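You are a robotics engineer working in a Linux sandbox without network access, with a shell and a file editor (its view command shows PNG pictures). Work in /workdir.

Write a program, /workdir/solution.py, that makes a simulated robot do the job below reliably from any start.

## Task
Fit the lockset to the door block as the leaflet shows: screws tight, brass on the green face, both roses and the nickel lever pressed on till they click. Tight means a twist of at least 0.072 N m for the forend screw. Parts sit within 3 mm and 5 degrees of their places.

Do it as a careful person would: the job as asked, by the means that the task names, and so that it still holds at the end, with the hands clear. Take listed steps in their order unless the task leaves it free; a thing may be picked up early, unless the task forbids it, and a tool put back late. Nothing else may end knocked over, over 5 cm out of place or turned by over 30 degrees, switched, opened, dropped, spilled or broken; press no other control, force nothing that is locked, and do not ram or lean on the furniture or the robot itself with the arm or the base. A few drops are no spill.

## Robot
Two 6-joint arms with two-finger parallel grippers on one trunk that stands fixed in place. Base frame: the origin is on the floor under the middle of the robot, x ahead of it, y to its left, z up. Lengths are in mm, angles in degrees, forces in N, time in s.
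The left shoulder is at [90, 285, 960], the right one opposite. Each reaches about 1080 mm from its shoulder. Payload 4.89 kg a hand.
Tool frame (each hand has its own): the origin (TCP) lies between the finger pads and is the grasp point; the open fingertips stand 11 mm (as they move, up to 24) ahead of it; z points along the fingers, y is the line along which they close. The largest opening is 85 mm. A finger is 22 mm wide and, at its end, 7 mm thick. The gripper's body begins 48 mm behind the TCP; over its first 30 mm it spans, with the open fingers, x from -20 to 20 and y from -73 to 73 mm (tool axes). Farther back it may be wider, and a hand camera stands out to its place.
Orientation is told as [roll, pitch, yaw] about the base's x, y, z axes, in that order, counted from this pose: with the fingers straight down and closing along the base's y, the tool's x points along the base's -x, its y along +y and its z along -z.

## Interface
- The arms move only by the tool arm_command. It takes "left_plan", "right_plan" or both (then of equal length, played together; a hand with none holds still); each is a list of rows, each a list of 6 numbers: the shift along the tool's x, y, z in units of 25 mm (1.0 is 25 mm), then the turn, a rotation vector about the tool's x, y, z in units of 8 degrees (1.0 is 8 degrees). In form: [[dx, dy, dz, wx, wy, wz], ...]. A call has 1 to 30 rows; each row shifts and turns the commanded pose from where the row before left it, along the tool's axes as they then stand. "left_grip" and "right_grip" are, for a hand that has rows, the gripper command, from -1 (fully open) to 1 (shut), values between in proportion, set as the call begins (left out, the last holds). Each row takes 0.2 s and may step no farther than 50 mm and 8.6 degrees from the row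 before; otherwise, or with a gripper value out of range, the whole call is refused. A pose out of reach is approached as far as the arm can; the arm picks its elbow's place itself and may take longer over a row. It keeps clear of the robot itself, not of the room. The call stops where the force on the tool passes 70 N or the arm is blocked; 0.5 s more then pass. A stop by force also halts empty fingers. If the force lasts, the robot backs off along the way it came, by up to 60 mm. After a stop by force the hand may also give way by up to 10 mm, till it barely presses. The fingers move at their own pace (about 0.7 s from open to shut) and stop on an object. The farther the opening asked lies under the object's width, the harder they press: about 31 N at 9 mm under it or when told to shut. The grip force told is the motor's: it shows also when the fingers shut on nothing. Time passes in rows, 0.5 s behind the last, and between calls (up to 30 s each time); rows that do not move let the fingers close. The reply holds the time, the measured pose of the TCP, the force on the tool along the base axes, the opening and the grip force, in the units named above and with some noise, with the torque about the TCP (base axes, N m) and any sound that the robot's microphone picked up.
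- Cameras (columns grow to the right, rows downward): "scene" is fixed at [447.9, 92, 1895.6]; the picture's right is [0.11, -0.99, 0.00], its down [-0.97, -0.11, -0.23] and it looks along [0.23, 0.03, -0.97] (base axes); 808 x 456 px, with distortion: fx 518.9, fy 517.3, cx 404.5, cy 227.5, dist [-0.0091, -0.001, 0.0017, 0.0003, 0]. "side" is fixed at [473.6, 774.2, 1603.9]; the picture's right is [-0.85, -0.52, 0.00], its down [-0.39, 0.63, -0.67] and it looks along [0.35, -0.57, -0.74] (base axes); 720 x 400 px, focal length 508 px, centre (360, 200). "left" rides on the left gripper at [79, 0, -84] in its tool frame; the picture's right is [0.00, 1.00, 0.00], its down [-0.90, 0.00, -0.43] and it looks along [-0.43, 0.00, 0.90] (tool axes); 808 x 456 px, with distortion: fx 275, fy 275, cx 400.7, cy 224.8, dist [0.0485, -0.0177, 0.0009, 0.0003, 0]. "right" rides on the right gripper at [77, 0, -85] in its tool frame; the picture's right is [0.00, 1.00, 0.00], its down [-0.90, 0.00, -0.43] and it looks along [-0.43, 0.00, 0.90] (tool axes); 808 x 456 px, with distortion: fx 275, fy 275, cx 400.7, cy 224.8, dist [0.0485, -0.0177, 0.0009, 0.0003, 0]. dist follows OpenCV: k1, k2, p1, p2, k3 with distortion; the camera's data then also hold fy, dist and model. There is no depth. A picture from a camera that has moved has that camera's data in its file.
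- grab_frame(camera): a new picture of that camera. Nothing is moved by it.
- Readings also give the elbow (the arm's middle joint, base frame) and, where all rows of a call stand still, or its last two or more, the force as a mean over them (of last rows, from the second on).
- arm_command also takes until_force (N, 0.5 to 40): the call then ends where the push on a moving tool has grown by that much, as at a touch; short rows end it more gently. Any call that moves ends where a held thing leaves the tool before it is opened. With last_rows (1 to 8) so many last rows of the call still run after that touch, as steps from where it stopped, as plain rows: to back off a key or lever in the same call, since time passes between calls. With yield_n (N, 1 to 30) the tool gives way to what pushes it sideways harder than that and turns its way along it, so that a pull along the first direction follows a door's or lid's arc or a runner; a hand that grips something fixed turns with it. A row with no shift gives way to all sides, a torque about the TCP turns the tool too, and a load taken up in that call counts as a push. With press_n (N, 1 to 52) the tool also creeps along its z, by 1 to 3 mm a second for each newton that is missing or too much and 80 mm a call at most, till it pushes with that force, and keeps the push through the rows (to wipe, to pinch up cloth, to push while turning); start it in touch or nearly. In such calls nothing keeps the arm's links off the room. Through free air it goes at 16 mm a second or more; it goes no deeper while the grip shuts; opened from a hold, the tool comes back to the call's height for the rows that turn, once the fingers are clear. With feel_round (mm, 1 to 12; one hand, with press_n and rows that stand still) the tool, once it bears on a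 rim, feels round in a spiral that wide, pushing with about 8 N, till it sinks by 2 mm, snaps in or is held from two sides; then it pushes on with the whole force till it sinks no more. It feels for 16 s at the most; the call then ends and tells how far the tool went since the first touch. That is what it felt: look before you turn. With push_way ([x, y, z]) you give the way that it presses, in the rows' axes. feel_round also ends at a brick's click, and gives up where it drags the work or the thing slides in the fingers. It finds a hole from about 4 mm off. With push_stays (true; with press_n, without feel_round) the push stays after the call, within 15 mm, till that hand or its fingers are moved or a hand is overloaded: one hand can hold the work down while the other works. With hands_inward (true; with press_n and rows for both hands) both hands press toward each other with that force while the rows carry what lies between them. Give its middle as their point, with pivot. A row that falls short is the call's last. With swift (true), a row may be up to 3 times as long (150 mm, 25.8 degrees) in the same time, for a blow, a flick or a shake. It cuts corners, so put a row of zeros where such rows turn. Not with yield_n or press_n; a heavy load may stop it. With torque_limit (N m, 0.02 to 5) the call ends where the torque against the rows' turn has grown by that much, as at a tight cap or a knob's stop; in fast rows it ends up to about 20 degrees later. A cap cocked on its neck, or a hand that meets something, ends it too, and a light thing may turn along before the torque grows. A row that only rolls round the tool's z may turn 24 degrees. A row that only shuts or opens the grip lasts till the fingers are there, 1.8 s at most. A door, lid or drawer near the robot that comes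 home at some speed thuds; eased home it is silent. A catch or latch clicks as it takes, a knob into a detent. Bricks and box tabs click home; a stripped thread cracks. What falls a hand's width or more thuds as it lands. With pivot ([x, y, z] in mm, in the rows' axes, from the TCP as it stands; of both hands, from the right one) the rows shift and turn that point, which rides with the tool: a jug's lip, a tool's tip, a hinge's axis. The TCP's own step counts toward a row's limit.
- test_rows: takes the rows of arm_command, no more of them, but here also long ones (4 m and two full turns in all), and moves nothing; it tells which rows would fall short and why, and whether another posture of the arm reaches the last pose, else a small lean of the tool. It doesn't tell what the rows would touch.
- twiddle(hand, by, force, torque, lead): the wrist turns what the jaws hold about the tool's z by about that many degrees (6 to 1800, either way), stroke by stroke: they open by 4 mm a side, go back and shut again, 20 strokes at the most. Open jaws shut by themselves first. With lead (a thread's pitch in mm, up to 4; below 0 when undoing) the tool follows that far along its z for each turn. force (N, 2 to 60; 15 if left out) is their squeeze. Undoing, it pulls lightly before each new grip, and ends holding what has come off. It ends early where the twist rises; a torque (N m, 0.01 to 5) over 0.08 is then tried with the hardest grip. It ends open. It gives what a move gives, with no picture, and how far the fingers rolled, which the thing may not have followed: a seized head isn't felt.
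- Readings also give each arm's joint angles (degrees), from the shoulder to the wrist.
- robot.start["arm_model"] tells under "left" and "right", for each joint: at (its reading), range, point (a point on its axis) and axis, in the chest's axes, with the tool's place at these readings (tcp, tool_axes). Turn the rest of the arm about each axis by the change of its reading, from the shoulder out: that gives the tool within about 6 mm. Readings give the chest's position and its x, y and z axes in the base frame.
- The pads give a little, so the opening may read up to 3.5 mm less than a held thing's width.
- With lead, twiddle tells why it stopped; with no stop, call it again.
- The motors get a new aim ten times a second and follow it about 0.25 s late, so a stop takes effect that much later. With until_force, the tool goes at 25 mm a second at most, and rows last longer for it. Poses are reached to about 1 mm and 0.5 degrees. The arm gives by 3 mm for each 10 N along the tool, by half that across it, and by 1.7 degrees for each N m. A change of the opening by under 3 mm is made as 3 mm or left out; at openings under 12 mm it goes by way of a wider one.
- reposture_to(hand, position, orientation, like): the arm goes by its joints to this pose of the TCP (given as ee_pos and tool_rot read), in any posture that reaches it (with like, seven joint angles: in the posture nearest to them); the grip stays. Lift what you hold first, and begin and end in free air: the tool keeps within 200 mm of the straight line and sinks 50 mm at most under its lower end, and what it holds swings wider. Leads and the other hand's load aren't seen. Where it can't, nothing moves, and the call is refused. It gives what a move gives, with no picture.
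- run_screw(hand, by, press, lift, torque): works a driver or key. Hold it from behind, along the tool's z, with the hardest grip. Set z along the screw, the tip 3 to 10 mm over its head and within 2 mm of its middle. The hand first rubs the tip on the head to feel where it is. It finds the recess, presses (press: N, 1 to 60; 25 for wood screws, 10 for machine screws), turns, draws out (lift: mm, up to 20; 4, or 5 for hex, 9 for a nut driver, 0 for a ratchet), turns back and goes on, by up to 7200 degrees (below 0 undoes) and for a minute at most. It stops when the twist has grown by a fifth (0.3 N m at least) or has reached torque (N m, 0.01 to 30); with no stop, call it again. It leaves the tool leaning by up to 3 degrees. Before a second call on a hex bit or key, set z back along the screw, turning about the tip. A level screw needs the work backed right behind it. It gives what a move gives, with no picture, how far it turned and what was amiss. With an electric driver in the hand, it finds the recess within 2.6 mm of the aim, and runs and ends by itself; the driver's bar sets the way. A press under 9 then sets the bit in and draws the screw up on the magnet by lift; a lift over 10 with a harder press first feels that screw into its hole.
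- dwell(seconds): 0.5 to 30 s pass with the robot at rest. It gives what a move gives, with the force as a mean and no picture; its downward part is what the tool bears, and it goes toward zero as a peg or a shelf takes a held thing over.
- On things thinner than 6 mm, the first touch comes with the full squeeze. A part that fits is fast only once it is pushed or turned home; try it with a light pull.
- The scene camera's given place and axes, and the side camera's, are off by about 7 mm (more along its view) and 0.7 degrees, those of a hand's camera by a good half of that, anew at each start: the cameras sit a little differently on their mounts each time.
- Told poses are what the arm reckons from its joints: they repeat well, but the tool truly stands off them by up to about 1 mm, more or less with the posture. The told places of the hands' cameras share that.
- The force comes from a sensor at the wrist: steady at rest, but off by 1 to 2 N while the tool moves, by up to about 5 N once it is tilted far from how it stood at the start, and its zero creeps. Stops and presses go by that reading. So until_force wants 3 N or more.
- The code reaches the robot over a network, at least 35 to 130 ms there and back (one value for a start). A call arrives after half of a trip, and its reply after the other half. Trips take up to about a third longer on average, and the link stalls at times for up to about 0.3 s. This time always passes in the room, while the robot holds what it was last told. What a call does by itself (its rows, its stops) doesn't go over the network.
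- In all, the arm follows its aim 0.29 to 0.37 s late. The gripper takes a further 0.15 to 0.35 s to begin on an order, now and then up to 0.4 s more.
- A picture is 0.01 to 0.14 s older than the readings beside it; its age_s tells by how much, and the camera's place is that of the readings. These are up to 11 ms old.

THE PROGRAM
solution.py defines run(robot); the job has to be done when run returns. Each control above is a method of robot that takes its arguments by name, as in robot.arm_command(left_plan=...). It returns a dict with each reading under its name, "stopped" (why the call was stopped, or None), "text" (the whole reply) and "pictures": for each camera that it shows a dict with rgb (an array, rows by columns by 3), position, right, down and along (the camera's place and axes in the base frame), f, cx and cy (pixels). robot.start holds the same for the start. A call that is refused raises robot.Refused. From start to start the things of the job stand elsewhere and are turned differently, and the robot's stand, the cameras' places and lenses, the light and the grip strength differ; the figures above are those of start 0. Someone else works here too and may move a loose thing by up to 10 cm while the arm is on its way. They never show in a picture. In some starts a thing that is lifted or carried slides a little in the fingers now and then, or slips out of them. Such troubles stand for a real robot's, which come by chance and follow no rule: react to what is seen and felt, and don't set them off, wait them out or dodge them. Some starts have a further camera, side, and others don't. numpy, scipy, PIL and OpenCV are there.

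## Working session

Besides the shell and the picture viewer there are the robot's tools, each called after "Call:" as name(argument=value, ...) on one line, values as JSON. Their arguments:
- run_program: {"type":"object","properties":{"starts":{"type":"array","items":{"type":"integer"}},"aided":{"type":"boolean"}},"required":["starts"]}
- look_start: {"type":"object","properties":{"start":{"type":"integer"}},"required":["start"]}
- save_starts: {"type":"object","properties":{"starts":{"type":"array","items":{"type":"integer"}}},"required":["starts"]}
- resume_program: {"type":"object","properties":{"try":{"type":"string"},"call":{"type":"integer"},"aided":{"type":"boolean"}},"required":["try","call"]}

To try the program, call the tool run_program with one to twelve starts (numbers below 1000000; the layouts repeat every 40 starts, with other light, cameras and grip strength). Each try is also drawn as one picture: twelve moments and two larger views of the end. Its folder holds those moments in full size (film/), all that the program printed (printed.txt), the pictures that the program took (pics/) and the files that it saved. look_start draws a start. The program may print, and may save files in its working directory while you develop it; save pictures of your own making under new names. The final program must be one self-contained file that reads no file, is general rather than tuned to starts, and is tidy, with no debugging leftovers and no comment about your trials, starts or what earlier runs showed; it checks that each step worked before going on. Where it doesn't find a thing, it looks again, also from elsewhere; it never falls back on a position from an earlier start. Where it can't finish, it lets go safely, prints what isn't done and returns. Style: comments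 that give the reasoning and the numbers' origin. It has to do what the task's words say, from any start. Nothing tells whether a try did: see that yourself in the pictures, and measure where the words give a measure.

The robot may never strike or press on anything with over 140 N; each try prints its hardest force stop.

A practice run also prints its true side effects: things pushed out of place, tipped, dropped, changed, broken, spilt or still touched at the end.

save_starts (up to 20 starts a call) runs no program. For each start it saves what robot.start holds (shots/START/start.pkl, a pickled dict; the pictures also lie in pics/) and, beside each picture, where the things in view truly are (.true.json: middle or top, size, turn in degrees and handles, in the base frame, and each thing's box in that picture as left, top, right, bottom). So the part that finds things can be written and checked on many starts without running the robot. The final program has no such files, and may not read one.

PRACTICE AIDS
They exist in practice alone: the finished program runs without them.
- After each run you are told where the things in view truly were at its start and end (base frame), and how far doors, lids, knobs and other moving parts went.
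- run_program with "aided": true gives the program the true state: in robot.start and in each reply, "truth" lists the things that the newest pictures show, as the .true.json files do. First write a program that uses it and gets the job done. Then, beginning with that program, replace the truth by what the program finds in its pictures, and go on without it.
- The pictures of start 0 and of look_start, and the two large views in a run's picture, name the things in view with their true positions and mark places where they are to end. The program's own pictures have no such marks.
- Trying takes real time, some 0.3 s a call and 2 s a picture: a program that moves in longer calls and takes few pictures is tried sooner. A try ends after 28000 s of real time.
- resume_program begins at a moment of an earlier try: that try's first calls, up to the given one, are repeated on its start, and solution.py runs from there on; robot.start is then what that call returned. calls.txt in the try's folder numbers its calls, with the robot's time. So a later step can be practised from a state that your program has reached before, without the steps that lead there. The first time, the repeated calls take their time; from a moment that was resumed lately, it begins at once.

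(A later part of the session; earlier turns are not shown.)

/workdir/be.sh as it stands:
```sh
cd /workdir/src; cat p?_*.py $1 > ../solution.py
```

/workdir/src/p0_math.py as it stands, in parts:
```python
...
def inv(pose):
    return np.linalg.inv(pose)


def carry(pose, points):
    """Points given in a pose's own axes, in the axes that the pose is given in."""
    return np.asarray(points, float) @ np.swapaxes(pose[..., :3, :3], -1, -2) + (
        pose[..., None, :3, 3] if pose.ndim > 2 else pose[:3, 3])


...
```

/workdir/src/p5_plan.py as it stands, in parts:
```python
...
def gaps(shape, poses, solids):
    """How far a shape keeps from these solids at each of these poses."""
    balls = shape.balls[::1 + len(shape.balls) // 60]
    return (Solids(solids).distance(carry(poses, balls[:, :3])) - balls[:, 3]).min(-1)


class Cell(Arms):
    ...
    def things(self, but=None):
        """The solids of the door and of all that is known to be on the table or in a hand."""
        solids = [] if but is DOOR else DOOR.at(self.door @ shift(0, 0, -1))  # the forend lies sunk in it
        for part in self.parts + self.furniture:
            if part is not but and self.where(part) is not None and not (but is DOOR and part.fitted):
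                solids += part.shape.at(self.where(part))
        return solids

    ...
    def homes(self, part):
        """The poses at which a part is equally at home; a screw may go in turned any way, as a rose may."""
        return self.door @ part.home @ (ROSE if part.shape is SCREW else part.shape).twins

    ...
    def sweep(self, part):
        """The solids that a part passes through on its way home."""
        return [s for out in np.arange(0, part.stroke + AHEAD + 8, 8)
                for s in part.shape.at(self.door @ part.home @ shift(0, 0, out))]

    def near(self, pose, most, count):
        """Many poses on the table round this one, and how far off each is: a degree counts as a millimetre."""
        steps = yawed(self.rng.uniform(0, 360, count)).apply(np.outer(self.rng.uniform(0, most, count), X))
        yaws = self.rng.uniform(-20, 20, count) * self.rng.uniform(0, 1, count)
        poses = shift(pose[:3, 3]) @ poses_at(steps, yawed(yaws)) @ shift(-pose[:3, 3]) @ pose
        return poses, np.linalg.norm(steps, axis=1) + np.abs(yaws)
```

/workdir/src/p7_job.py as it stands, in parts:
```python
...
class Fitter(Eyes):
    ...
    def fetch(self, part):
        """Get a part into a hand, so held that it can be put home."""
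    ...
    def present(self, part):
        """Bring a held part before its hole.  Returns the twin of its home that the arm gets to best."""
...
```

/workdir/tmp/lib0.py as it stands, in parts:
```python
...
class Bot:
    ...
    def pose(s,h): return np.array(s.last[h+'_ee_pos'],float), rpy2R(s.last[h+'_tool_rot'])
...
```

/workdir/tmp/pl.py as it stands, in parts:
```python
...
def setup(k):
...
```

```bash
cd /workdir; W=190 ./lg 087_start149 | grep -v -E 'refit|remeasure' | awk '$1<860 || $1>960' | head -120
```

```text
 777 1565 > fit_part thumbturn cylinder
 777 1565 chain 1.6 l
 777 1565 > take thumbturn cylinder left G(w28 z[0.0, 0.94, -0.34] f1) [696.3 133.9 765.2]
 784 1580 chain 1.6 l
 784 1580 > insert thumbturn cylinder
 788 1594 gauge c4 [pic1r pic2l] 0.68 n351 step [-0. 1.6 -0.6 3. 0.5 0.6] rel [-0.2 2.9 60.5 3. 0.3 0.6] E[0.2 0.4 -0.5]
 789 1601 ! aim the thumbturn cylinder is not so held that it can be put home
 789 1601 ! insert the thumbturn cylinder is not so held that it can be put home
 789 1601 ! fit_part the thumbturn cylinder is not so held that it can be put home
 789 1601 > fit_part thumbturn cylinder
 789 1601 chain -20.1 lrl
 789 1601 > lay_down thumbturn cylinder
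 789 1601 chain 12.5 r
 789 1601 chain 20.6 r
 789 1601 chain 20.6 r
 789 1601 chain 9.5 lr
 789 1601 chain 13.9 r
 789 1601 chain 9.1 lr
 789 1601 chain 21.0 r
 789 1601 chain 8.1 lr
 789 1601 chain 9.1 lr
 789 1601 chain 9.5 lr
 789 1601 chain 12.5 r
 789 1601 chain 9.1 lr
 791 1612 !! SLIP? left [848. -71.4 819.4] door [27.1 -152.3 -80.5] the held thing left the tool; the commanded pose is now the measured one thud ['stopped in row 13 (left hand): the held ']
 791 1612 ! lay_down the thumbturn cylinder has slipped out of the left hand
 791 1612 ! fit_part the thumbturn cylinder has slipped out of the left hand
 791 1612 > fit_part thumbturn cylinder
 791 1612 stayed thumbturn cylinder = False
 791 1612 > find thumbturn cylinder
 801 1640 seek thumbturn cylinder 5 [933.6 -75.8 734.1] E[1.5 1. 1.2]
 801 1640 chain -8.4 rl
 801 1640 > take thumbturn cylinder right G(w30 z[0.0, -1.0, 0.0] f0) [933.6 -75.8 734.1]
 809 1663 chain -8.4 rl
 809 1663 > hand_over thumbturn cylinder left G(w28 z[0.0, 0.94, -0.34] f1) [710. 302.2 977.9]
 811 1669 gauge c9 [pic9r] 0.79 n159 step [-1.1 -1.1 -1.5 0.8 -0.6 -0.1] rel [83.3 -134.4 -243.1 122.3 45.8 33.3] E[0.5 0.7 0.8]
 815 1675 gauge c10 [pic10r pic11l] 0.66 n291 step [-0.1 0.6 -0.1 -0. -0.1 0.4] rel [83.2 -134.2 -242.7 122.4 45.4 33.6] E[1.6 0.3 0.6]
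 820 1683 chain 1.6 l
 820 1683 > insert thumbturn cylinder
 827 1711 gauge c13 [pic12r pic13l] 0.73 n317 step [-0.1 0.7 -0.1 0.1 1.2 0.1] rel [0.4 -0.2 62.3 0.4 1.7 0.2] E[0.9 0.6 0.1]
 829 1720 ! aim the thumbturn cylinder is not so held that it can be put home
 829 1720 ! insert the thumbturn cylinder is not so held that it can be put home
 829 1720 ! fit_part the thumbturn cylinder is not so held that it can be put home
 829 1720 > fit_part thumbturn cylinder
 829 1720 chain -20.1 lrl
 829 1720 > lay_down thumbturn cylinder
 829 1720 chain 1.6 l
 829 1720 chain 8.1 lr
 829 1720 chain 12.5 r
 829 1720 chain 8.1 lr
 829 1720 chain 8.6 lr
 829 1720 chain 9.1 lr
 829 1720 chain 9.5 lr
 829 1720 chain 9.1 lr
 829 1720 chain 9.1 lr
 829 1720 chain 9.1 lr
 829 1720 chain 9.1 lr
 829 1720 chain 9.5 lr
 830 1728 > put thumbturn cylinder [746.1 248.5 765.9]
 831 1730 * l [749.4 261.7 796. ] F [1.1, -1.8, 2.3] T -0.22 op 28.1 TOUCH
 833 1733 chain 12.5 r
 833 1733 > take thumbturn cylinder right G(w28 z[0.0, 0.42, -0.91] f1) [745.1 247.9 765.9]
 842 1753 chain 12.5 r
 842 1753 > insert thumbturn cylinder
 847 1769 gauge c20 [pic15l pic16r] 0.65 n375 step [-0.1 -1. -2.4 -0.5 0.4 -1.2] rel [-1.5 1.5 57.8 -0.5 0.4 -1.3] E[0.5 1. 1.5]
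 851 1780 * r [794. -26.8 846.2] F [0.8, 2.5, -2.6] T 0.09 op 28.1 TOUCH
 851 1780 push thumbturn cylinder [793.6 59. 844. ] 8 = 45.5
 852 1781 * r [793.8 -26.7 846.4] F [0.8, 2.0, -2.0] T 0.06 op 28.1 TOUCH
 852 1781 push thumbturn cylinder [793.6 59. 844. ] 10 = 45.4
 853 1798 * r [792.8 -26.3 844.1] F [3.5, -3.3, -1.0] T 0.03 op 28.1 the right tool went since the first touch: [-1.1, 0.4, -2.7]
 854 1799 * r [792.3 -26.4 843.6] F [1.2, 1.4, -2.5] T 0.17 op 28.1 TOUCH
 854 1799 push thumbturn cylinder [793.6 59. 844. ] 8 = 45.1
 859 1808 gauge c23 [pic17l pic18r] 0.64 n377 step [-0.4 3. 0.9 7.3 -1.2 0.8] rel [-0.6 4. 61.4 7.8 -1.6 0.7] E[1.4 1.4 0.6]
 961 2043 push brass lever [851.1 113. 842.9] 14 = -0.0
 967 2056 inspect c50 0.8 0.86 n222 E[1.1 2.3 0.4] [[850.0, 96.0, 797.0]]
 967 2056 > fit_part nickel lever
 967 2056 chain 1.0 rlr
 967 2056 > take nickel lever right G(w18 z[0.0, -1.0, 0.0] f0) [891. -275.9 730.2]
 975 2074 chain 1.0 rlr
 975 2074 > hand_over nickel lever left G(w19 z[0.0, 0.0, -1.0] f0) [843.7 -92.6 784.6]
 977 2076 gauge c52 [pic43r] 0.82 n170 step [-0.6 0.7 1.1 -0.3 0.3 -0.6] rel [56.7 -6.8 140.2 78.2 -79.7 4. ] E[0.5 0.2 -1. ]
 981 2084 gauge c53 [pic44r pic45l] 0.72 n277 step [-0.1 -0.2 0.3 0.3 -0.5 1.2] rel [57.4 -6.9 140.8 77.7 -81.1 4.6] E[0.5 0.5 0.3]
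 986 2092 chain 11.0 lr
 986 2092 > hand_over nickel lever right G(w19 z[0.94, 0.0, -0.34] f1) [823.3 -251.5 830. ]
 989 2103 gauge c54 [pic46l] 0.68 n98 step [0.5 0.3 -0.9 -0. -1.4 -0.2] rel [12.9 -27. 299.7 -152. -30.3 91.2] E[0.2 1.6 1.3]
 992 2108 gauge c55 [pic47l pic48r] 0.71 n230 step [-3.3 -0.6 2.7 0. 2.7 0.4] rel [8.9 -27.7 301. -154. -29.7 87.5] E[-0.1 -0.6 1.8]
 997 2116 chain 22.0 r
 997 2116 > insert nickel lever
 999 2126 !! SLIP? right [857.8 -95. 855.4] door [36.9 -175.9 -44.5] the held thing left the tool; the commanded pose is now the measured one snap ['stopped in row 18 (right hand): the held'
 999 2126 ! aim the nickel lever has slipped out of the right hand
 999 2126 ! insert the nickel lever has slipped out of the right hand
 999 2126 ! fit_part the nickel lever has slipped out of the right hand
 999 2126 > fit_part nickel lever
1003 2134 inspect c58 None 0.28 n284 [[903.0, -90.0, 729.0]]
1003 2134 stayed nickel lever = False
1003 2134 > find nickel lever
1017 2170 seek nickel lever 7 None 
1029 2205 seek nickel lever 13 None 
1029 2205 chain -2.1 rlr
1029 2205 > take nickel lever right G(w19 z[-0.42, -0.91, 0.0] f0) [952.1 -111.7 731.2]
1036 2219 chain -2.1 rlr
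1036 2219 > hand_over nickel lever left G(w19 z[0.0, 1.0, 0.0] f0) [727.4 -288.5 926. ]
1038 2226 gauge c63 [pic65r] 0.76 n139 step [-2. -2.1 0.7 -0.2 -0.4 0.7] rel [-83.7 -122.1 335.5 4.3 -73.3 -68.6] E[0.6 0.2 0.7]
1042 2234 gauge c64 [pic66r pic67l] 0.74 n241 step [-0.2 -0.2 0.1 -0.2 0.1 -0.1] rel [-83.8 -122.1 335.2 4.2 -73.2 -68.8] E[0.6 0.5 1.7]
1047 2242 chain 10.0 lr
1047 2242 > hand_over nickel lever right G(w19 z[0.94, 0.0, -0.34] f1) [788.9 182.1 940.4]
1049 2247 gauge c65 [pic68l] 0.68 n82 step [-1.4 1.1 0.3 0.1 0.4 -1.3] rel [-101.2 -62.6 -131.8 37.9 7.8 -21.4] E[-0.1 0.9 0.9]
1052 2253 gauge c66 [pic69l pic70r] 0.78 n202 step [1.2 0.3 0.2 0.7 0.1 1.2] rel [-99.9 -62.7 -131.9 38.7 7.3 -20.3] E[0.2 0.7 -0.7]
1057 2260 chain 22.0 r
1057 2260 > insert nickel lever
1061 2271 gauge c69 [pic71l pic72r] 0.80 n328 step [0.9 0.2 0.3 -0.3 -0.2 -0.1] rel [0.7 0.9 36.6 -0.4 -0.1 -0. ] E[1.1 0.3 -0.3]
1064 2281 > press_on brass lever left 40.0
1067 2290 * l [852.1 195.1 845.5] F [1.2, -1.3, 1.5] T -0.28 op 0.0 TOUCH
1068 2292 * l [853.6 194.7 846.8] F [-3.5, 40.0, 1.7] T -0.44 op 0.0 
1069 2292 twist 2.7 0.57 n124 [[848.0, 96.0, 797.0]]
1071 2296 * r [849.5 -13.4 852.9] F [-2.8, 3.6, -0.4] T 0.09 op 18.8 TOUCH
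1071 2296 push nickel lever [850.3 48.5 843.2] 8 = 18.8
1072 2298 * r [849.9 3. 853.6] F [-3.2, 1.1, -0.9] T -0.07 op 18.8 TOUCH
1072 2298 push nickel lever [850.3 48.5 843.2] 10 = 2.6
1073 2300 * r [849.7 4.6 853.1] F [-8.9, -21.2, -0.2] T 0.15 op 18.8 heard: snap
```

```bash
cd /workdir; sh be.sh dev.py
```

```text
(no output)
```

Call:
run_program(starts=[150,151,152,153,154,155,156,157,158,159], aided=true)

```text
start 150: the program ran to its end; ended at 1787 s after 858 calls; force stops 0; side effects: none; picture: runs/088_start150/film.png
truly, at the start (base frame, mm): mortise lock middle [863.0, 357.0, 780.0], turned -60.0 degrees; brass lever middle [651.0, 424.0, 729.0], turned 2.0 degrees; thumbturn cylinder middle [636.0, -200.0, 757.0], turned -85.0 degrees; forend screw middle [857.0, 8.0, 723.0], turned -114.0 degrees; forend screw middle [749.0, 270.0, 723.0], turned 161.0 degrees; brass rose middle [812.0, 511.0, 725.0], turned -48.0 degrees; nickel rose middle [606.0, 59.0, 725.0], turned -90.0 degrees; nickel lever middle [741.0, -201.0, 729.0], turned -59.0 degrees; drilled block middle [680.0, -50.0, 729.0], turned -90.0 degrees; electric cross screwdriver middle [925.0, -186.0, 879.0], turned -112.0 degrees
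truly, at the end (base frame, mm): mortise lock middle [770.0, 130.0, 869.0], turned -90.0 degrees; brass lever middle [800.0, 147.0, 797.0], turned -91.0 degrees; thumbturn cylinder middle [743.0, 117.0, 842.0], turned 90.0 degrees; forend screw middle [838.0, 130.0, 892.0], turned 108.0 degrees; forend screw middle [702.0, 130.0, 892.0], turned 154.0 degrees; brass rose middle [800.0, 157.0, 843.0], turned 0.0 degrees; nickel rose middle [800.0, 103.0, 843.0], turned 180.0 degrees; nickel lever middle [800.0, 69.0, 797.0], turned -13.0 degrees
truly, parts that move: way bar (green end pushed in: it drives in; red: o slides from -5 (shut) to 5 (open) mm: 5 at the start, 5 to 5 on the way, 5 at the end; electric cross screwdriver shaft turns from 0 (shut) to 360 (open) degrees: -0 at the start, -0 to -0 on the way, -0 at the end
LEFT [] time 1786.8 calls 857 pics 72 cpu 47
OFF ['thumbturn cylinderE[-0.1 -0.7  2.6]'] grip 34.7 MB 288

start 151: the program ran to its end; ended at 1929 s after 930 calls; force stops 0; side effects: none; picture: runs/088_start151/film.png
truly, at the start (base frame, mm): mortise lock middle [798.0, 317.0, 780.0], turned -77.0 degrees; brass lever middle [627.0, 387.0, 729.0], turned -7.0 degrees; thumbturn cylinder middle [710.0, -2.0, 757.0], turned 108.0 degrees; forend screw middle [904.0, -5.0, 723.0], turned -49.0 degrees; forend screw middle [605.0, -311.0, 723.0], turned -138.0 degrees; brass rose middle [792.0, 495.0, 725.0], turned 91.0 degrees; nickel rose middle [777.0, -87.0, 725.0], turned 156.0 degrees; nickel lever middle [683.0, -245.0, 729.0], turned -91.0 degrees; drilled block middle [630.0, -50.0, 729.0], turned -90.0 degrees; slotted block middle [798.0, 317.0, 742.0], turned -77.0 degrees
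truly, at the end (base frame, mm): mortise lock middle [720.0, 130.0, 869.0], turned -90.0 degrees; brass lever middle [750.0, 147.0, 797.0], turned -101.0 degrees; thumbturn cylinder middle [693.0, 117.0, 842.0], turned 90.0 degrees; forend screw middle [788.0, 130.0, 892.0], turned 93.0 degrees; forend screw middle [652.0, 130.0, 892.0], turned 138.0 degrees; brass rose middle [750.0, 157.0, 843.0], turned 180.0 degrees; nickel rose middle [750.0, 103.0, 843.0], turned 0.0 degrees; nickel lever middle [751.0, 69.0, 797.0], turned -2.0 degrees
truly, parts that move: way bar (green end pushed in: it drives in; red: o slides from -5 (shut) to 5 (open) mm: 5 at the start, 5 to 5 on the way, 5 at the end; electric cross screwdriver shaft turns from 0 (shut) to 360 (open) degrees: -0 at the start, -0 to -0 on the way, -0 at the end
Trouble: the right hand got no proper hold of the near forend screw.
LEFT [] time 1928.9 calls 929 pics 91 cpu 67
OFF [] grip 29.8 MB 309

start 152: the program ran to its end; ended at 1902 s after 901 calls; force stops 0; side effects: none; picture: runs/088_start152/film.png
truly, at the start (base frame, mm): mortise lock middle [789.0, 466.0, 780.0], turned -95.0 degrees; brass lever middle [646.0, 637.0, 729.0], turned 14.0 degrees; thumbturn cylinder middle [887.0, 246.0, 757.0], turned 172.0 degrees; forend screw middle [558.0, 357.0, 723.0], turned -120.0 degrees; forend screw middle [750.0, 32.0, 723.0], turned -145.0 degrees; brass rose middle [827.0, 672.0, 725.0], turned -105.0 degrees; nickel rose middle [892.0, 374.0, 725.0], turned -139.0 degrees; nickel lever middle [770.0, -76.0, 729.0], turned -109.0 degrees
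truly, at the end (base frame, mm): mortise lock middle [720.0, 330.0, 869.0], turned -90.0 degrees; brass lever middle [750.0, 347.0, 797.0], turned -92.0 degrees; thumbturn cylinder middle [693.0, 317.0, 842.0], turned -90.0 degrees; forend screw middle [788.0, 330.0, 892.0], turned 29.0 degrees; forend screw middle [652.0, 330.0, 892.0], turned -120.0 degrees; brass rose middle [750.0, 357.0, 843.0], turned 0.0 degrees; nickel rose middle [750.0, 303.0, 843.0], turned 180.0 degrees; nickel lever middle [751.0, 269.0, 797.0], turned -8.0 degrees
truly, parts that move: way bar (green end pushed in: it drives in; red: o slides from -5 (shut) to 5 (open) mm: 5 at the start, 5 to 5 on the way, 5 at the end; electric cross screwdriver shaft turns from 0 (shut) to 360 (open) degrees: -0 at the start, -0 to -0 on the way, -0 at the end
LEFT [] time 1902.1 calls 900 pics 79 cpu 102
OFF [] grip 41.8 MB 330

start 153: the program ran to its end; ended at 2284 s after 1012 calls; force stops 0; side effects: none; picture: runs/088_start153/film.png
truly, at the start (base frame, mm): mortise lock middle [779.0, 154.0, 780.0], turned -102.0 degrees; brass lever middle [694.0, 335.0, 729.0], turned -21.0 degrees; thumbturn cylinder middle [593.0, -346.0, 757.0], turned 160.0 degrees; forend screw middle [860.0, -50.0, 723.0], turned 180.0 degrees; forend screw middle [741.0, -84.0, 723.0], turned -80.0 degrees; brass rose middle [848.0, 313.0, 725.0], turned 142.0 degrees; nickel rose middle [835.0, -134.0, 725.0], turned 64.0 degrees; nickel lever middle [691.0, -367.0, 729.0], turned -75.0 degrees; electric cross screwdriver middle [831.0, -300.0, 879.0], turned -70.0 degrees
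truly, at the end (base frame, mm): mortise lock middle [770.0, 30.0, 869.0], turned -90.0 degrees; brass lever middle [800.0, 47.0, 797.0], turned -90.0 degrees; thumbturn cylinder middle [743.0, 17.0, 842.0], turned 90.0 degrees; forend screw middle [702.0, 30.0, 892.0], turned 155.0 degrees; forend screw middle [838.0, 30.0, 892.0], turned -156.0 degrees; brass rose middle [800.0, 57.0, 843.0], turned 180.0 degrees; nickel rose middle [800.0, 3.0, 843.0], turned 0.0 degrees; nickel lever middle [799.0, -31.0, 797.0], turned -169.0 degrees
truly, parts that move: way bar (green end pushed in: it drives in; red: o slides from -5 (shut) to 5 (open) mm: 5 at the start, 5 to 5 on the way, 5 at the end; electric cross screwdriver shaft turns from 0 (shut) to 360 (open) degrees: -0 at the start, -0 to -0 on the way, 0 at the end
Trouble: the brass rose has slipped out of the left hand.
Trouble: the nickel lever has slipped out of the right hand.
Trouble: the nickel lever has slipped out of the right hand.
LEFT [] time 2284.3 calls 1011 pics 127 cpu 127
OFF [] grip 29.7 MB 448

start 154: the program ran to its end; ended at 2065 s after 949 calls; force stops 0; side effects: none; picture: runs/088_start154/film.png
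truly, at the start (base frame, mm): mortise lock middle [988.0, 148.0, 780.0], turned -168.0 degrees; brass lever middle [858.0, 255.0, 729.0], turned -47.0 degrees; thumbturn cylinder middle [751.0, 33.0, 757.0], turned -27.0 degrees; forend screw middle [812.0, -56.0, 723.0], turned -99.0 degrees; forend screw middle [773.0, -41.0, 723.0], turned -43.0 degrees; brass rose middle [1107.0, 273.0, 725.0], turned 78.0 degrees; nickel rose middle [645.0, -77.0, 725.0], turned 33.0 degrees; nickel lever middle [457.0, -103.0, 729.0], turned -98.0 degrees; electric cross screwdriver middle [750.0, -198.0, 879.0], turned -147.0 degrees; cross screwdriver middle [680.0, -245.0, 821.0], turned -147.0 degrees; way bar (green end pushed in: it drives in; red: o middle [747.0, -194.0, 828.0], slid to 5.0 (shut -5.0, open 5.0); electric cross screwdriver shaft middle [750.0, -198.0, 775.0], turned to -0.0 degrees (shut 0.0, open 360.0); tool block middle [715.0, -222.0, 755.0], turned -147.0 degrees
truly, at the end (base frame, mm): mortise lock middle [814.0, 78.0, 869.0], turned -135.0 degrees; thumbturn cylinder middle [785.0, 88.0, 842.0], turned 45.0 degrees; forend screw middle [765.0, 126.0, 892.0], turned -168.0 degrees; forend screw middle [861.0, 30.0, 892.0], turned 150.0 degrees; brass rose middle [854.0, 76.0, 843.0], turned 135.0 degrees; nickel rose middle [815.0, 37.0, 843.0], turned -45.0 degrees; nickel lever middle [791.0, 13.0, 797.0], turned -47.0 degrees; cross screwdriver middle [680.0, -245.0, 821.0], turned -147.0 degrees
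truly, parts that move: way bar (green end pushed in: it drives in; red: o slides from -5 (shut) to 5 (open) mm: 5 at the start, 5 to 5 on the way, 5 at the end; electric cross screwdriver shaft turns from 0 (shut) to 360 (open) degrees: -0 at the start, -0 to -0 on the way, -0 at the end
Trouble: the nickel lever has slipped out of the right hand.
Trouble: the nickel lever has slipped out of the left hand.
LEFT [] time 2064.6 calls 948 pics 100 cpu 90
OFF [] grip 32.7 MB 385

start 155: the program ran to its end; ended at 1928 s after 893 calls; force stops 0; side effects: none; picture: runs/088_start155/film.png
truly, at the start (base frame, mm): mortise lock middle [981.0, 191.0, 780.0], turned -136.0 degrees; brass lever middle [939.0, 371.0, 729.0], turned -44.0 degrees; thumbturn cylinder middle [446.0, -111.0, 757.0], turned -53.0 degrees; forend screw middle [697.0, 25.0, 723.0], turned 21.0 degrees; forend screw middle [864.0, 5.0, 723.0], turned 148.0 degrees; brass rose middle [1105.0, 238.0, 725.0], turned -124.0 degrees; nickel rose middle [673.0, 226.0, 725.0], turned 112.0 degrees; nickel lever middle [578.0, -69.0, 729.0], turned -138.0 degrees; cross screwdriver middle [705.0, -110.0, 821.0], turned -162.0 degrees; electric cross screwdriver middle [784.0, -83.0, 879.0], turned -162.0 degrees; way bar (green end pushed in: it drives in; red: o middle [783.0, -79.0, 828.0], slid to 5.0 (shut -5.0, open 5.0); tool block middle [744.0, -98.0, 755.0], turned -162.0 degrees; electric cross screwdriver shaft middle [784.0, -84.0, 775.0], turned to -0.0 degrees (shut 0.0, open 360.0)
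truly, at the end (base frame, mm): mortise lock middle [813.0, 149.0, 869.0], turned -135.0 degrees; brass lever middle [846.0, 139.0, 797.0], turned -145.0 degrees; thumbturn cylinder middle [784.0, 159.0, 842.0], turned -135.0 degrees; forend screw middle [861.0, 100.0, 892.0], turned 161.0 degrees; forend screw middle [765.0, 197.0, 892.0], turned -114.0 degrees; brass rose middle [854.0, 147.0, 843.0], turned -45.0 degrees; nickel rose middle [815.0, 108.0, 843.0], turned 135.0 degrees; nickel lever middle [791.0, 84.0, 797.0], turned -47.0 degrees
truly, parts that move: way bar (green end pushed in: it drives in; red: o slides from -5 (shut) to 5 (open) mm: 5 at the start, 5 to 5 on the way, 5 at the end; electric cross screwdriver shaft turns from 0 (shut) to 360 (open) degrees: -0 at the start, -0 to -0 on the way, -0 at the end
LEFT [] time 1928.0 calls 892 pics 82 cpu 57
OFF ['nickel leverE[1.4 2.2 0.7]'] grip 29.7 MB 321

start 156: the program ran to its end; ended at 1932 s after 893 calls; force stops 0; side effects: none; picture: runs/088_start156/film.png
truly, at the start (base frame, mm): mortise lock middle [852.0, 155.0, 780.0], turned -92.0 degrees; brass lever middle [644.0, 231.0, 729.0], turned 2.0 degrees; thumbturn cylinder middle [623.0, -37.0, 757.0], turned 108.0 degrees; forend screw middle [790.0, -176.0, 723.0], turned -40.0 degrees; forend screw middle [626.0, 90.0, 723.0], turned -137.0 degrees; brass rose middle [766.0, 254.0, 725.0], turned 79.0 degrees; nickel rose middle [724.0, 84.0, 725.0], turned -9.0 degrees; nickel lever middle [657.0, -411.0, 729.0], turned -71.0 degrees; electric cross screwdriver middle [884.0, -313.0, 879.0], turned -116.0 degrees; drilled block middle [680.0, -200.0, 729.0], turned -90.0 degrees; cross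 screwdriver middle [848.0, -388.0, 821.0], turned -116.0 degrees; way bar (green end pushed in: it drives in; red: o middle [880.0, -311.0, 828.0], slid to 5.0 (shut -5.0, open 5.0); slotted block middle [852.0, 155.0, 742.0], turned -92.0 degrees; electric cross screwdriver shaft middle [885.0, -313.0, 775.0], turned to -0.0 degrees (shut 0.0, open 360.0)
truly, at the end (base frame, mm): mortise lock middle [770.0, -20.0, 869.0], turned -90.0 degrees; brass lever middle [800.0, -3.0, 797.0], turned -83.0 degrees; thumbturn cylinder middle [743.0, -33.0, 842.0], turned -90.0 degrees; forend screw middle [838.0, -20.0, 892.0], turned -163.0 degrees; forend screw middle [702.0, -20.0, 892.0], turned 121.0 degrees; brass rose middle [800.0, 7.0, 843.0], turned -180.0 degrees; nickel rose middle [800.0, -47.0, 843.0], turned 0.0 degrees; nickel lever middle [799.0, -81.0, 797.0], turned -177.0 degrees
truly, parts that move: way bar (green end pushed in: it drives in; red: o slides from -5 (shut) to 5 (open) mm: 5 at the start, 5 to 5 on the way, 5 at the end; electric cross screwdriver shaft turns from 0 (shut) to 360 (open) degrees: -0 at the start, -0 to -0 on the way, -0 at the end
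LEFT [] time 1932.0 calls 892 pics 80 cpu 57
OFF [] grip 35.8 MB 299

start 157: the program ran to its end; ended at 2117 s after 994 calls; force stops 0; side effects: none; picture: runs/088_start157/film.png
truly, at the start (base frame, mm): mortise lock middle [767.0, 255.0, 780.0], turned -106.0 degrees; brass lever middle [606.0, 429.0, 729.0], turned -11.0 degrees; thumbturn cylinder middle [638.0, -317.0, 757.0], turned -134.0 degrees; forend screw middle [638.0, -182.0, 723.0], turned -13.0 degrees; forend screw middle [702.0, 20.0, 723.0], turned -159.0 degrees; brass rose middle [755.0, 485.0, 725.0], turned -108.0 degrees; nickel rose middle [609.0, 252.0, 725.0], turned -65.0 degrees; nickel lever middle [726.0, -283.0, 729.0], turned -112.0 degrees; drilled block middle [630.0, -50.0, 729.0], turned -90.0 degrees; electric cross screwdriver middle [880.0, -148.0, 879.0], turned -90.0 degrees; way bar (green end pushed in: it drives in; red: o middle [875.0, -148.0, 828.0], slid to 5.0 (shut -5.0, open 5.0); cross screwdriver middle [882.0, -232.0, 821.0], turned -90.0 degrees; slotted block middle [767.0, 255.0, 742.0], turned -106.0 degrees
truly, at the end (base frame, mm): mortise lock middle [720.0, 130.0, 869.0], turned -90.0 degrees; brass lever middle [750.0, 147.0, 797.0], turned -91.0 degrees; thumbturn cylinder middle [693.0, 117.0, 842.0], turned -90.0 degrees; forend screw middle [652.0, 130.0, 892.0], turned 114.0 degrees; forend screw middle [788.0, 130.0, 892.0], turned -134.0 degrees; brass rose middle [750.0, 157.0, 843.0], turned 0.0 degrees; nickel rose middle [750.0, 103.0, 843.0], turned 180.0 degrees; nickel lever middle [751.0, 69.0, 797.0], turned -7.0 degrees
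truly, parts that move: way bar (green end pushed in: it drives in; red: o slides from -5 (shut) to 5 (open) mm: 5 at the start, 5 to 5 on the way, 5 at the end; electric cross screwdriver shaft turns from 0 (shut) to 360 (open) degrees: -0 at the start, -0 to -0 on the way, -0 at the end
LEFT [] time 2116.8 calls 993 pics 78 cpu 68
OFF ['nickel leverE[-1.7  1.6  1.4]'] grip 28.6 MB 286

start 158: the program ran to its end; ended at 1943 s after 891 calls; force stops 0; side effects: none; picture: runs/088_start158/film.png
truly, at the start (base frame, mm): mortise lock middle [841.0, 322.0, 780.0], turned -101.0 degrees; brass lever middle [674.0, 368.0, 729.0], turned -14.0 degrees; thumbturn cylinder middle [618.0, 30.0, 757.0], turned -90.0 degrees; forend screw middle [619.0, 144.0, 723.0], turned -60.0 degrees; forend screw middle [617.0, 242.0, 723.0], turned 164.0 degrees; brass rose middle [829.0, 439.0, 725.0], turned 29.0 degrees; nickel rose middle [725.0, -232.0, 725.0], turned -70.0 degrees; nickel lever middle [643.0, -248.0, 729.0], turned -92.0 degrees; drilled block middle [680.0, -50.0, 729.0], turned -90.0 degrees; electric cross screwdriver middle [921.0, -67.0, 879.0], turned -80.0 degrees
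truly, at the end (base frame, mm): mortise lock middle [770.0, 130.0, 869.0], turned -90.0 degrees; brass lever middle [800.0, 147.0, 797.0], turned -94.0 degrees; thumbturn cylinder middle [743.0, 117.0, 842.0], turned -90.0 degrees; forend screw middle [838.0, 130.0, 892.0], turned -157.0 degrees; forend screw middle [702.0, 130.0, 892.0], turned 124.0 degrees; brass rose middle [800.0, 157.0, 843.0], turned 0.0 degrees; nickel rose middle [800.0, 103.0, 843.0], turned 180.0 degrees; nickel lever middle [800.0, 69.0, 797.0], turned -4.0 degrees
truly, parts that move: way bar (green end pushed in: it drives in; red: o slides from -5 (shut) to 5 (open) mm: 5 at the start, 5 to 5 on the way, 5 at the end; electric cross screwdriver shaft turns from 0 (shut) to 360 (open) degrees: -0 at the start, -0 to -0 on the way, -0 at the end
LEFT [] time 1942.6 calls 890 pics 75 cpu 57
OFF [] grip 31.6 MB 316

start 159: the program ran to its end; ended at 1884 s after 883 calls; force stops 0; side effects: none; picture: runs/088_start159/film.png
truly, at the start (base frame, mm): mortise lock middle [816.0, 172.0, 780.0], turned -127.0 degrees; brass lever middle [634.0, 217.0, 729.0], turned -10.0 degrees; thumbturn cylinder middle [857.0, -168.0, 757.0], turned -171.0 degrees; forend screw middle [919.0, -57.0, 723.0], turned -11.0 degrees; forend screw middle [723.0, -247.0, 723.0], turned 131.0 degrees; brass rose middle [757.0, 306.0, 725.0], turned -166.0 degrees; nickel rose middle [537.0, -259.0, 725.0], turned 104.0 degrees; nickel lever middle [656.0, -356.0, 729.0], turned -125.0 degrees
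truly, at the end (base frame, mm): mortise lock middle [720.0, -20.0, 869.0], turned -90.0 degrees; brass lever middle [750.0, -3.0, 797.0], turned -90.0 degrees; thumbturn cylinder middle [693.0, -33.0, 842.0], turned -90.0 degrees; forend screw middle [788.0, -20.0, 892.0], turned 108.0 degrees; forend screw middle [652.0, -20.0, 892.0], turned 141.0 degrees; brass rose middle [750.0, 7.0, 843.0], turned 180.0 degrees; nickel rose middle [750.0, -47.0, 843.0], turned 0.0 degrees; nickel lever middle [750.0, -81.0, 797.0], turned -36.0 degrees
truly, parts that move: way bar (green end pushed in: it drives in; red: o slides from -5 (shut) to 5 (open) mm: 5 at the start, 5 to 5 on the way, 5 at the end; electric cross screwdriver shaft turns from 0 (shut) to 360 (open) degrees: -0 at the start, -0 to -0 on the way, -0 at the end
LEFT [] time 1884.2 calls 882 pics 81 cpu 62
OFF [] grip 33.7 MB 335
```

```bash
cd /workdir; for r in 088_start153 088_start154; do echo == $r; W=230 ./lg $r | grep -B7 -A1 'SLIP' | grep -v -E 'refit|remeasure' ; done
```

```text
== 088_start153
 707 1504 * r [741.9 -31. 850.8] F [-1.2, -2.2, -2.5] T -0.11 op 28.1 TOUCH
 707 1504 push thumbturn cylinder [742.1 7.7 843.8] 14 = 0.1
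 713 1518 inspect c41 0.6 0.64 n266 E[-0.5 -0.5 1.5] [[743.0, 17.0, 842.0]]
 713 1518 > fit_part brass rose
 713 1518 chain 21.1 l
 713 1518 > take brass rose left G(w52 z[0.57, 0.0, -0.82] f1) [847.9 313.2 720. ]
 721 1535 !! SLIP? left [846.2 311.7 791.5] door [75.7 281.9 -109. ] the held thing left the tool; the commanded pose is now the measured one snap ['stopped in row 5 (left hand): the held t'] 5
 721 1535 ! fit_part the brass rose has slipped out of the left hand
--
 825 1794 gauge c66 [pic68r pic69l] 0.76 n289 step [0.3 0. 0. -0.1 -0.4 0.9] rel [-36.4 -54.4 122.9 87.5 -75.9 3.2] E[-1.2 0.2 0.9]
 830 1802 chain 10.2 lr
 830 1802 > hand_over nickel lever right G(w19 z[1.0, 0.0, 0.0] f1) [707.5 104.2 887.4]
 833 1811 gauge c67 [pic70l] 0.83 n95 step [1. -0.6 0.2 0.1 -1.1 -0.1] rel [-43.7 -91.9 -107.3 -146.2 -16.6 74.3] E[0.4 -0.4 0.3]
 836 1816 gauge c68 [pic71l pic72r] 0.66 n228 step [-2.7 1.4 2.2 1.1 2.3 -0.3] rel [-47. -93.5 -106.9 -146.4 -15.7 71.1] E[-0.5 -1.2 1.6]
 841 1823 chain 22.0 r
 841 1823 > insert nickel lever
 842 1830 !! SLIP? right [920.5 -134.2 986.8] door [151.5 -163.8 86.3] the held thing left the tool; the commanded pose is now the measured one thud ['stopped in row 30 (right hand): the held'] 30
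 842 1830 ! aim the nickel lever has slipped out of the right hand
--
 896 2000 > take nickel lever right G(w18 z[0.0, 1.0, 0.0] f0) [699.2 -351.6 729.9]
 898 2004 chain 0.2 rlr
 898 2004 > take nickel lever right G(w18 z[0.0, 1.0, 0.0] f0) [693.1 -353.4 730.1]
 904 2015 !! SLIP? right [699.7 -373.9 791.5] door [-68.5 -404.2 -109. ] the held thing left the tool; the commanded pose is now the measured one thud ['stopped in row 5 (right hand): the held '] 5
 904 2015 ! fit_part the nickel lever has slipped out of the right hand
== 088_start154
 838 1776 chain 11.2 lr
 838 1776 > hand_over nickel lever right G(w19 z[1.0, 0.0, 0.0] f1) [557.1 -120.2 858.6]
 840 1782 gauge c75 [pic66l] 0.76 n166 step [0.5 0.8 -0.2 1.1 -0. 2.9] rel [-15.3 -70.6 288.1 -93.7 38. 33.7] E[1.3 1.6 1.6]
 844 1788 gauge c76 [pic67l pic68r] 0.67 n273 step [0.2 -0.6 -0. -1.7 -0.1 -1.8] rel [-14.7 -70.7 288.5 -95.6 36. 33.2] E[0.8 0.9 0.6]
 849 1796 chain 22.0 r
 849 1796 > insert nickel lever
 851 1806 !! SLIP? right [747.7 -11.2 867.8] door [16.1 -109.6 -32.3] the held thing left the tool; the commanded pose is now the measured one snap ['stopped in row 22 (right hand): the held'] 25
 851 1806 ! aim the nickel lever has slipped out of the right hand
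--
 862 1836 chain -inf 
 862 1836 > take nickel lever left G(w19 z[0.0, 0.5, 0.87] f0) [658.8 66.5 763. ]
 867 1854 * l [709.1 34.1 748.1] F [-0.8, -0.6, 0.2] T -0.01 op 28.1 TOUCH
 869 1857 chain 11.4 lr
 869 1857 > hand_over nickel lever right G(w19 z[1.0, 0.0, 0.0] f1) [574.9 -239.7 870.8]
 870 1859 !! SLIP? left [699.2 -33.5 840.6] door [-2.4 -159.7 -59.5] the held thing left the tool; the commanded pose is now the measured one snap ['stopped in row 7 (left hand): the held t'] 28
 870 1859 ! hand_over the nickel lever has slipped out of the left hand
```

```bash
cd /workdir; for f in runs/0[678]*/log.txt; do awk -v f=$f '/> (take|hand_over) /{last=$0} /SLIP/{s=$0; getline n; if (n ~ /lever/) {gsub(/ +/," ",s); gsub(/ +/," ",last); gsub(/ +/," ",n); match(s,/row [0-9]+/); print substr(f,6,12), substr(last,1,75), "|", substr(s,1,10), substr(s,RSTART,RLENGTH), substr(n,10,30)}}' $f; done
```

```text
068_start18/  703 1479 > take nickel lever left G(w19 z[0.0, -1.0, 0.0] f0) [550.9 44.5  |  709 1492  row 5  ! fit_part the nickel lever h
068_start18/  752 1607 > hand_over nickel lever right G(w19 z[0.94, 0.0, -0.34] f1) [681 |  753 1612  row 22  ! hand_over the nickel lever 
069_start27/  865 1758 > hand_over nickel lever right G(w19 z[1.0, 0.0, 0.0] f1) [657.5  |  876 1783  row 27  ! aim the nickel lever has sl
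070_start25/  811 1762 > hand_over brass lever right G(w19 z[0.42, 0.0, -0.91] f0) [ 784 |  812 1768  row 24  ! hand_over the brass lever h
071_start36/ 1072 2530 > hand_over nickel lever left G(w19 z[0.0, 1.0, 0.0] f0) [608.1 2 | 1073 2537  row 25  ! hand_over the nickel lever 
077_start18/  773 1646 > hand_over nickel lever right G(w19 z[0.94, 0.0, -0.34] f1) [681 |  785 1674  row 16  ! aim the nickel lever has sl
077_start25/  997 2083 > hand_over brass lever right G(w19 z[0.0, -1.0, 0.0] f0) [ 759.1 |  998 2087  row 16  ! hand_over the brass lever h
078_start100  791 1705 > hand_over nickel lever right G(w19 z[0.77, 0.0, -0.64] f1) [697 |  792 1707  row 8  ! hand_over the nickel lever 
079_start104  742 1608 > hand_over nickel lever right G(w19 z[1.0, 0.0, 0.0] f1) [707.3  |  754 1638  row 23  ! aim the nickel lever has sl
079_start104  810 1798 > hand_over nickel lever left G(w19 z[0.0, -1.0, 0.0] f0) [ 679.2 |  811 1801  row 8  ! hand_over the nickel lever 
079_start104  861 1933 > hand_over nickel lever right G(w19 z[1.0, 0.0, 0.0] f1) [ 687.1 |  874 1966  row 16  ! aim the nickel lever has sl
081_start106  881 1843 > hand_over nickel lever right G(w19 z[1.0, 0.0, 0.0] f1) [707.6  |  892 1868  row 29  ! aim the nickel lever has sl
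082_start127  794 1705 > hand_over nickel lever right G(w19 z[1.0, 0.0, 0.0] f1) [707.8  |  805 1732  row 22  ! aim the nickel lever has sl
084_start137  821 1755 > hand_over nickel lever left G(w19 z[0.0, 0.0, -1.0] f0) [ 782.1 |  822 1757  row 4  ! hand_over the nickel lever 
084_start137  882 1918 > hand_over nickel lever right G(w19 z[1.0, 0.0, 0.0] f1) [ 737.  |  895 1945  row 20  ! aim the nickel lever has sl
084_start137  936 2061 > hand_over nickel lever right G(w19 z[0.77, 0.0, -0.64] f1) [716 |  937 2065  row 16  ! hand_over the nickel lever 
084_start137  956 2120 > hand_over nickel lever left G(w19 z[0.42, 0.0, -0.91] f0) [717. |  958 2132  row 21  ! hand_over the nickel lever 
085_start141 1057 2514 > hand_over nickel lever right G(w19 z[1.0, 0.0, 0.0] f1) [709.6  | 1059 2523  row 8  ! hand_over the nickel lever 
085_start149 1054 2192 > hand_over nickel lever right G(w19 z[0.94, 0.0, -0.34] f1) [ 91 | 1065 2216  row 1  ! grip the nickel lever has s
087_start149  986 2092 > hand_over nickel lever right G(w19 z[0.94, 0.0, -0.34] f1) [ 82 |  999 2126  row 18  ! aim the nickel lever has sl
088_start153  830 1802 > hand_over nickel lever right G(w19 z[1.0, 0.0, 0.0] f1) [707.5  |  842 1830  row 30  ! aim the nickel lever has sl
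088_start153  898 2004 > take nickel lever right G(w18 z[0.0, 1.0, 0.0] f0) [ 693.1 -353 |  904 2015  row 5  ! fit_part the nickel lever h
088_start154  838 1776 > hand_over nickel lever right G(w19 z[1.0, 0.0, 0.0] f1) [ 557.1 |  851 1806  row 22  ! aim the nickel lever has sl
088_start154  869 1857 > hand_over nickel lever right G(w19 z[1.0, 0.0, 0.0] f1) [ 574.9 |  870 1859  row 7  ! hand_over the nickel lever 
```

```bash
cd /workdir/tmp; cat > m1.py <<'E'
from sim import *
def go(k,i):
    C=pl.Cell; pl.Cell=Sim; b=setup(k); pl.Cell=C
    p=b.parts[i]; b.parts[7].fitters=('right',)
    blk=b.furniture[2]; goals,cost=b.near(blk.pose,160,3000); ok=gaps(blk.shape,goals,b.sweep(b.parts[6]))>7
    if gaps(blk.shape,blk.pose[None],b.sweep(b.parts[6]))[0]<3:
        ok&=gaps(blk.shape,goals,b.things(but=blk))>5; blk.pose=goals[ok][cost[ok].argmin()]
    for q in b.parts[:i]: q.pose=b.homes(q)[0]; q.fitted=q.fast=True
    tr=[]; pl_=b.play
    def play(h,poses,*a,**kw):
        if p.hand==h: tr.extend(carry(T@inv(p.grasp.pose),p.shape.middle) for T in poses)
        return pl_(h,poses,*a,**kw)
    b.play=play; ms=[]; ho=b.hand_over
    def hand_over(part,h,g,pose): ms.append(carry(inv(b.door),carry(pose,p.shape.middle)).round()); ho(part,h,g,pose)
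    b.hand_over=hand_over
    try: b.fetch(p); b.present(p); ok='OK'
    except Trouble as e: ok=str(e)
    tr=np.array(tr); L=np.linalg.norm(np.diff(tr,axis=0),axis=1)
    print(k,i,ok,' '.join(b.ev),*ms,'len %.0f'%L.sum(),'top %.0f'%(tr[:,2].max()-720),'mean h %.0f'%((tr[1:,2]-720)@L/L.sum()),flush=True)
    return L.sum(),(tr[1:,2]-720)@L/L.sum()
R=[go(k,i) for k in eval(sys.argv[1]) for i in eval(sys.argv[2])]
print(np.mean(R,0))
E
(python m1.py "range(0,40,2)" "[7]" > m1a.txt &  python m1.py "range(0,40,2)" "[6]" > m1b.txt; wait); cat m1a.txt m1b.txt
```

```text
0 7 OK takel overr [ -67. -178.  -60.] len 790 top 172 mean h 117
2 7 OK takel overr [ -67. -178.  -60.] len 478 top 119 mean h 90
4 7 OK taker overl overr [ -37. -202.  -51.] [ -70. -399.  -69.] len 719 top 129 mean h 94
6 7 OK taker overl overr [ -37. -202.  -51.] [-47. 121.  -1.] len 1637 top 323 mean h 216
8 7 OK taker overl overr [ -75. -158.  -11.] [-47. 121.  -1.] len 1547 top 317 mean h 194
10 7 OK taker overl overr [ -37. -202.  -51.] [-47. 121.  -1.] len 1666 top 318 mean h 221
12 7 OK taker overl overr [ -37. -202.  -51.] [-47. 121.  -1.] len 1697 top 318 mean h 219
14 7 OK taker overl overr [ -75. -158.  -11.] [-47. 121.  -1.] len 1472 top 289 mean h 189
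16 7 OK taker overl overr [ -75. -158.  -11.] [-47. 121.  -1.] len 1286 top 319 mean h 209
18 7 OK takel overr [  36. -178.  -30.] len 549 top 166 mean h 110
20 7 OK takel overr [ -67. -178.  -60.] len 938 top 175 mean h 102
22 7 OK taker overl overr [ -37. -202.  -51.] [-47. 121.  -1.] len 1664 top 318 mean h 221
24 7 OK takel overr [  36. -178.  -30.] len 789 top 255 mean h 141
26 7 OK taker overl overr [ -75. -158.  -11.] [-47. 121.  -1.] len 1303 top 315 mean h 200
28 7 OK takel overr [  36. -178.  -30.] len 547 top 214 mean h 119
30 7 OK takel overr [ -17. -141.  -63.] len 474 top 148 mean h 101
32 7 OK takel overr [ 100. -243.  -67.] len 419 top 113 mean h 80
34 7 OK takel overr [  -5. -293.  -64.] len 569 top 248 mean h 140
36 7 OK taker overl overr [ -75. -158.  -11.] [-47. 121.  -1.] len 1330 top 319 mean h 204
38 7 OK takel overr [ -67. -178.  -60.] len 1034 top 197 mean h 121
[1045.4   154.33]
0 6 OK takel overr overl [ -78. -219.  -59.] [ -37. -202.  -51.] len 2043 top 309 mean h 202
2 6 OK takel overr overl [ -41. -299.   -3.] [ -37. -202.  -51.] len 1935 top 304 mean h 207
4 6 OK takel overr overl [ -78. -219.  -59.] [ -37. -202.  -51.] len 2330 top 300 mean h 201
6 6 OK takel overr [-20. 248.  -3.] len 374 top 177 mean h 115
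8 6 OK takel overr overl [ -71. -346.    6.] [-123.  165.  -41.] len 1784 top 354 mean h 211
10 6 OK takel overr [-20. 248.  -3.] len 461 top 248 mean h 146
12 6 OK takel overr [-20. 248.  -3.] len 344 top 177 mean h 120
14 6 OK takel overr [-20. 248.  -3.] len 606 top 288 mean h 167
16 6 OK takel overr [-20. 248.  -3.] len 362 top 177 mean h 116
18 6 OK takel overr overl [  -9. -258.  -42.] [ -65. -245.  -76.] len 1985 top 270 mean h 200
20 6 OK takel overr overl [ -78. -219.  -59.] [ -37. -202.  -51.] len 1869 top 304 mean h 192
22 6 OK takel overr [-20. 248.  -3.] len 322 top 177 mean h 112
24 6 OK takel overr overl [ -78. -219.  -59.] [ -37. -202.  -51.] len 2064 top 286 mean h 189
26 6 OK takel overr [-20. 248.  -3.] len 414 top 177 mean h 107
28 6 OK takel overr overl [ -41. -299.   -3.] [ -67. -437.  -70.] len 2239 top 296 mean h 212
30 6 OK takel overr overl [ -78. -219.  -59.] [ -37. -202.  -51.] len 2102 top 303 mean h 189
32 6 OK takel overr overl [   6. -254.  -19.] [ -40. -430.  -85.] len 2361 top 324 mean h 175
34 6 OK takel overr overl [ -28. -447.   19.] [ -70. -282.  -97.] len 1906 top 321 mean h 198
36 6 OK takel overr [-20. 248.  -3.] len 388 top 177 mean h 116
38 6 OK takel overr overl [ -78. -219.  -59.] [ -37. -202.  -51.] len 2376 top 308 mean h 204
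[1413.22  168.91]
```

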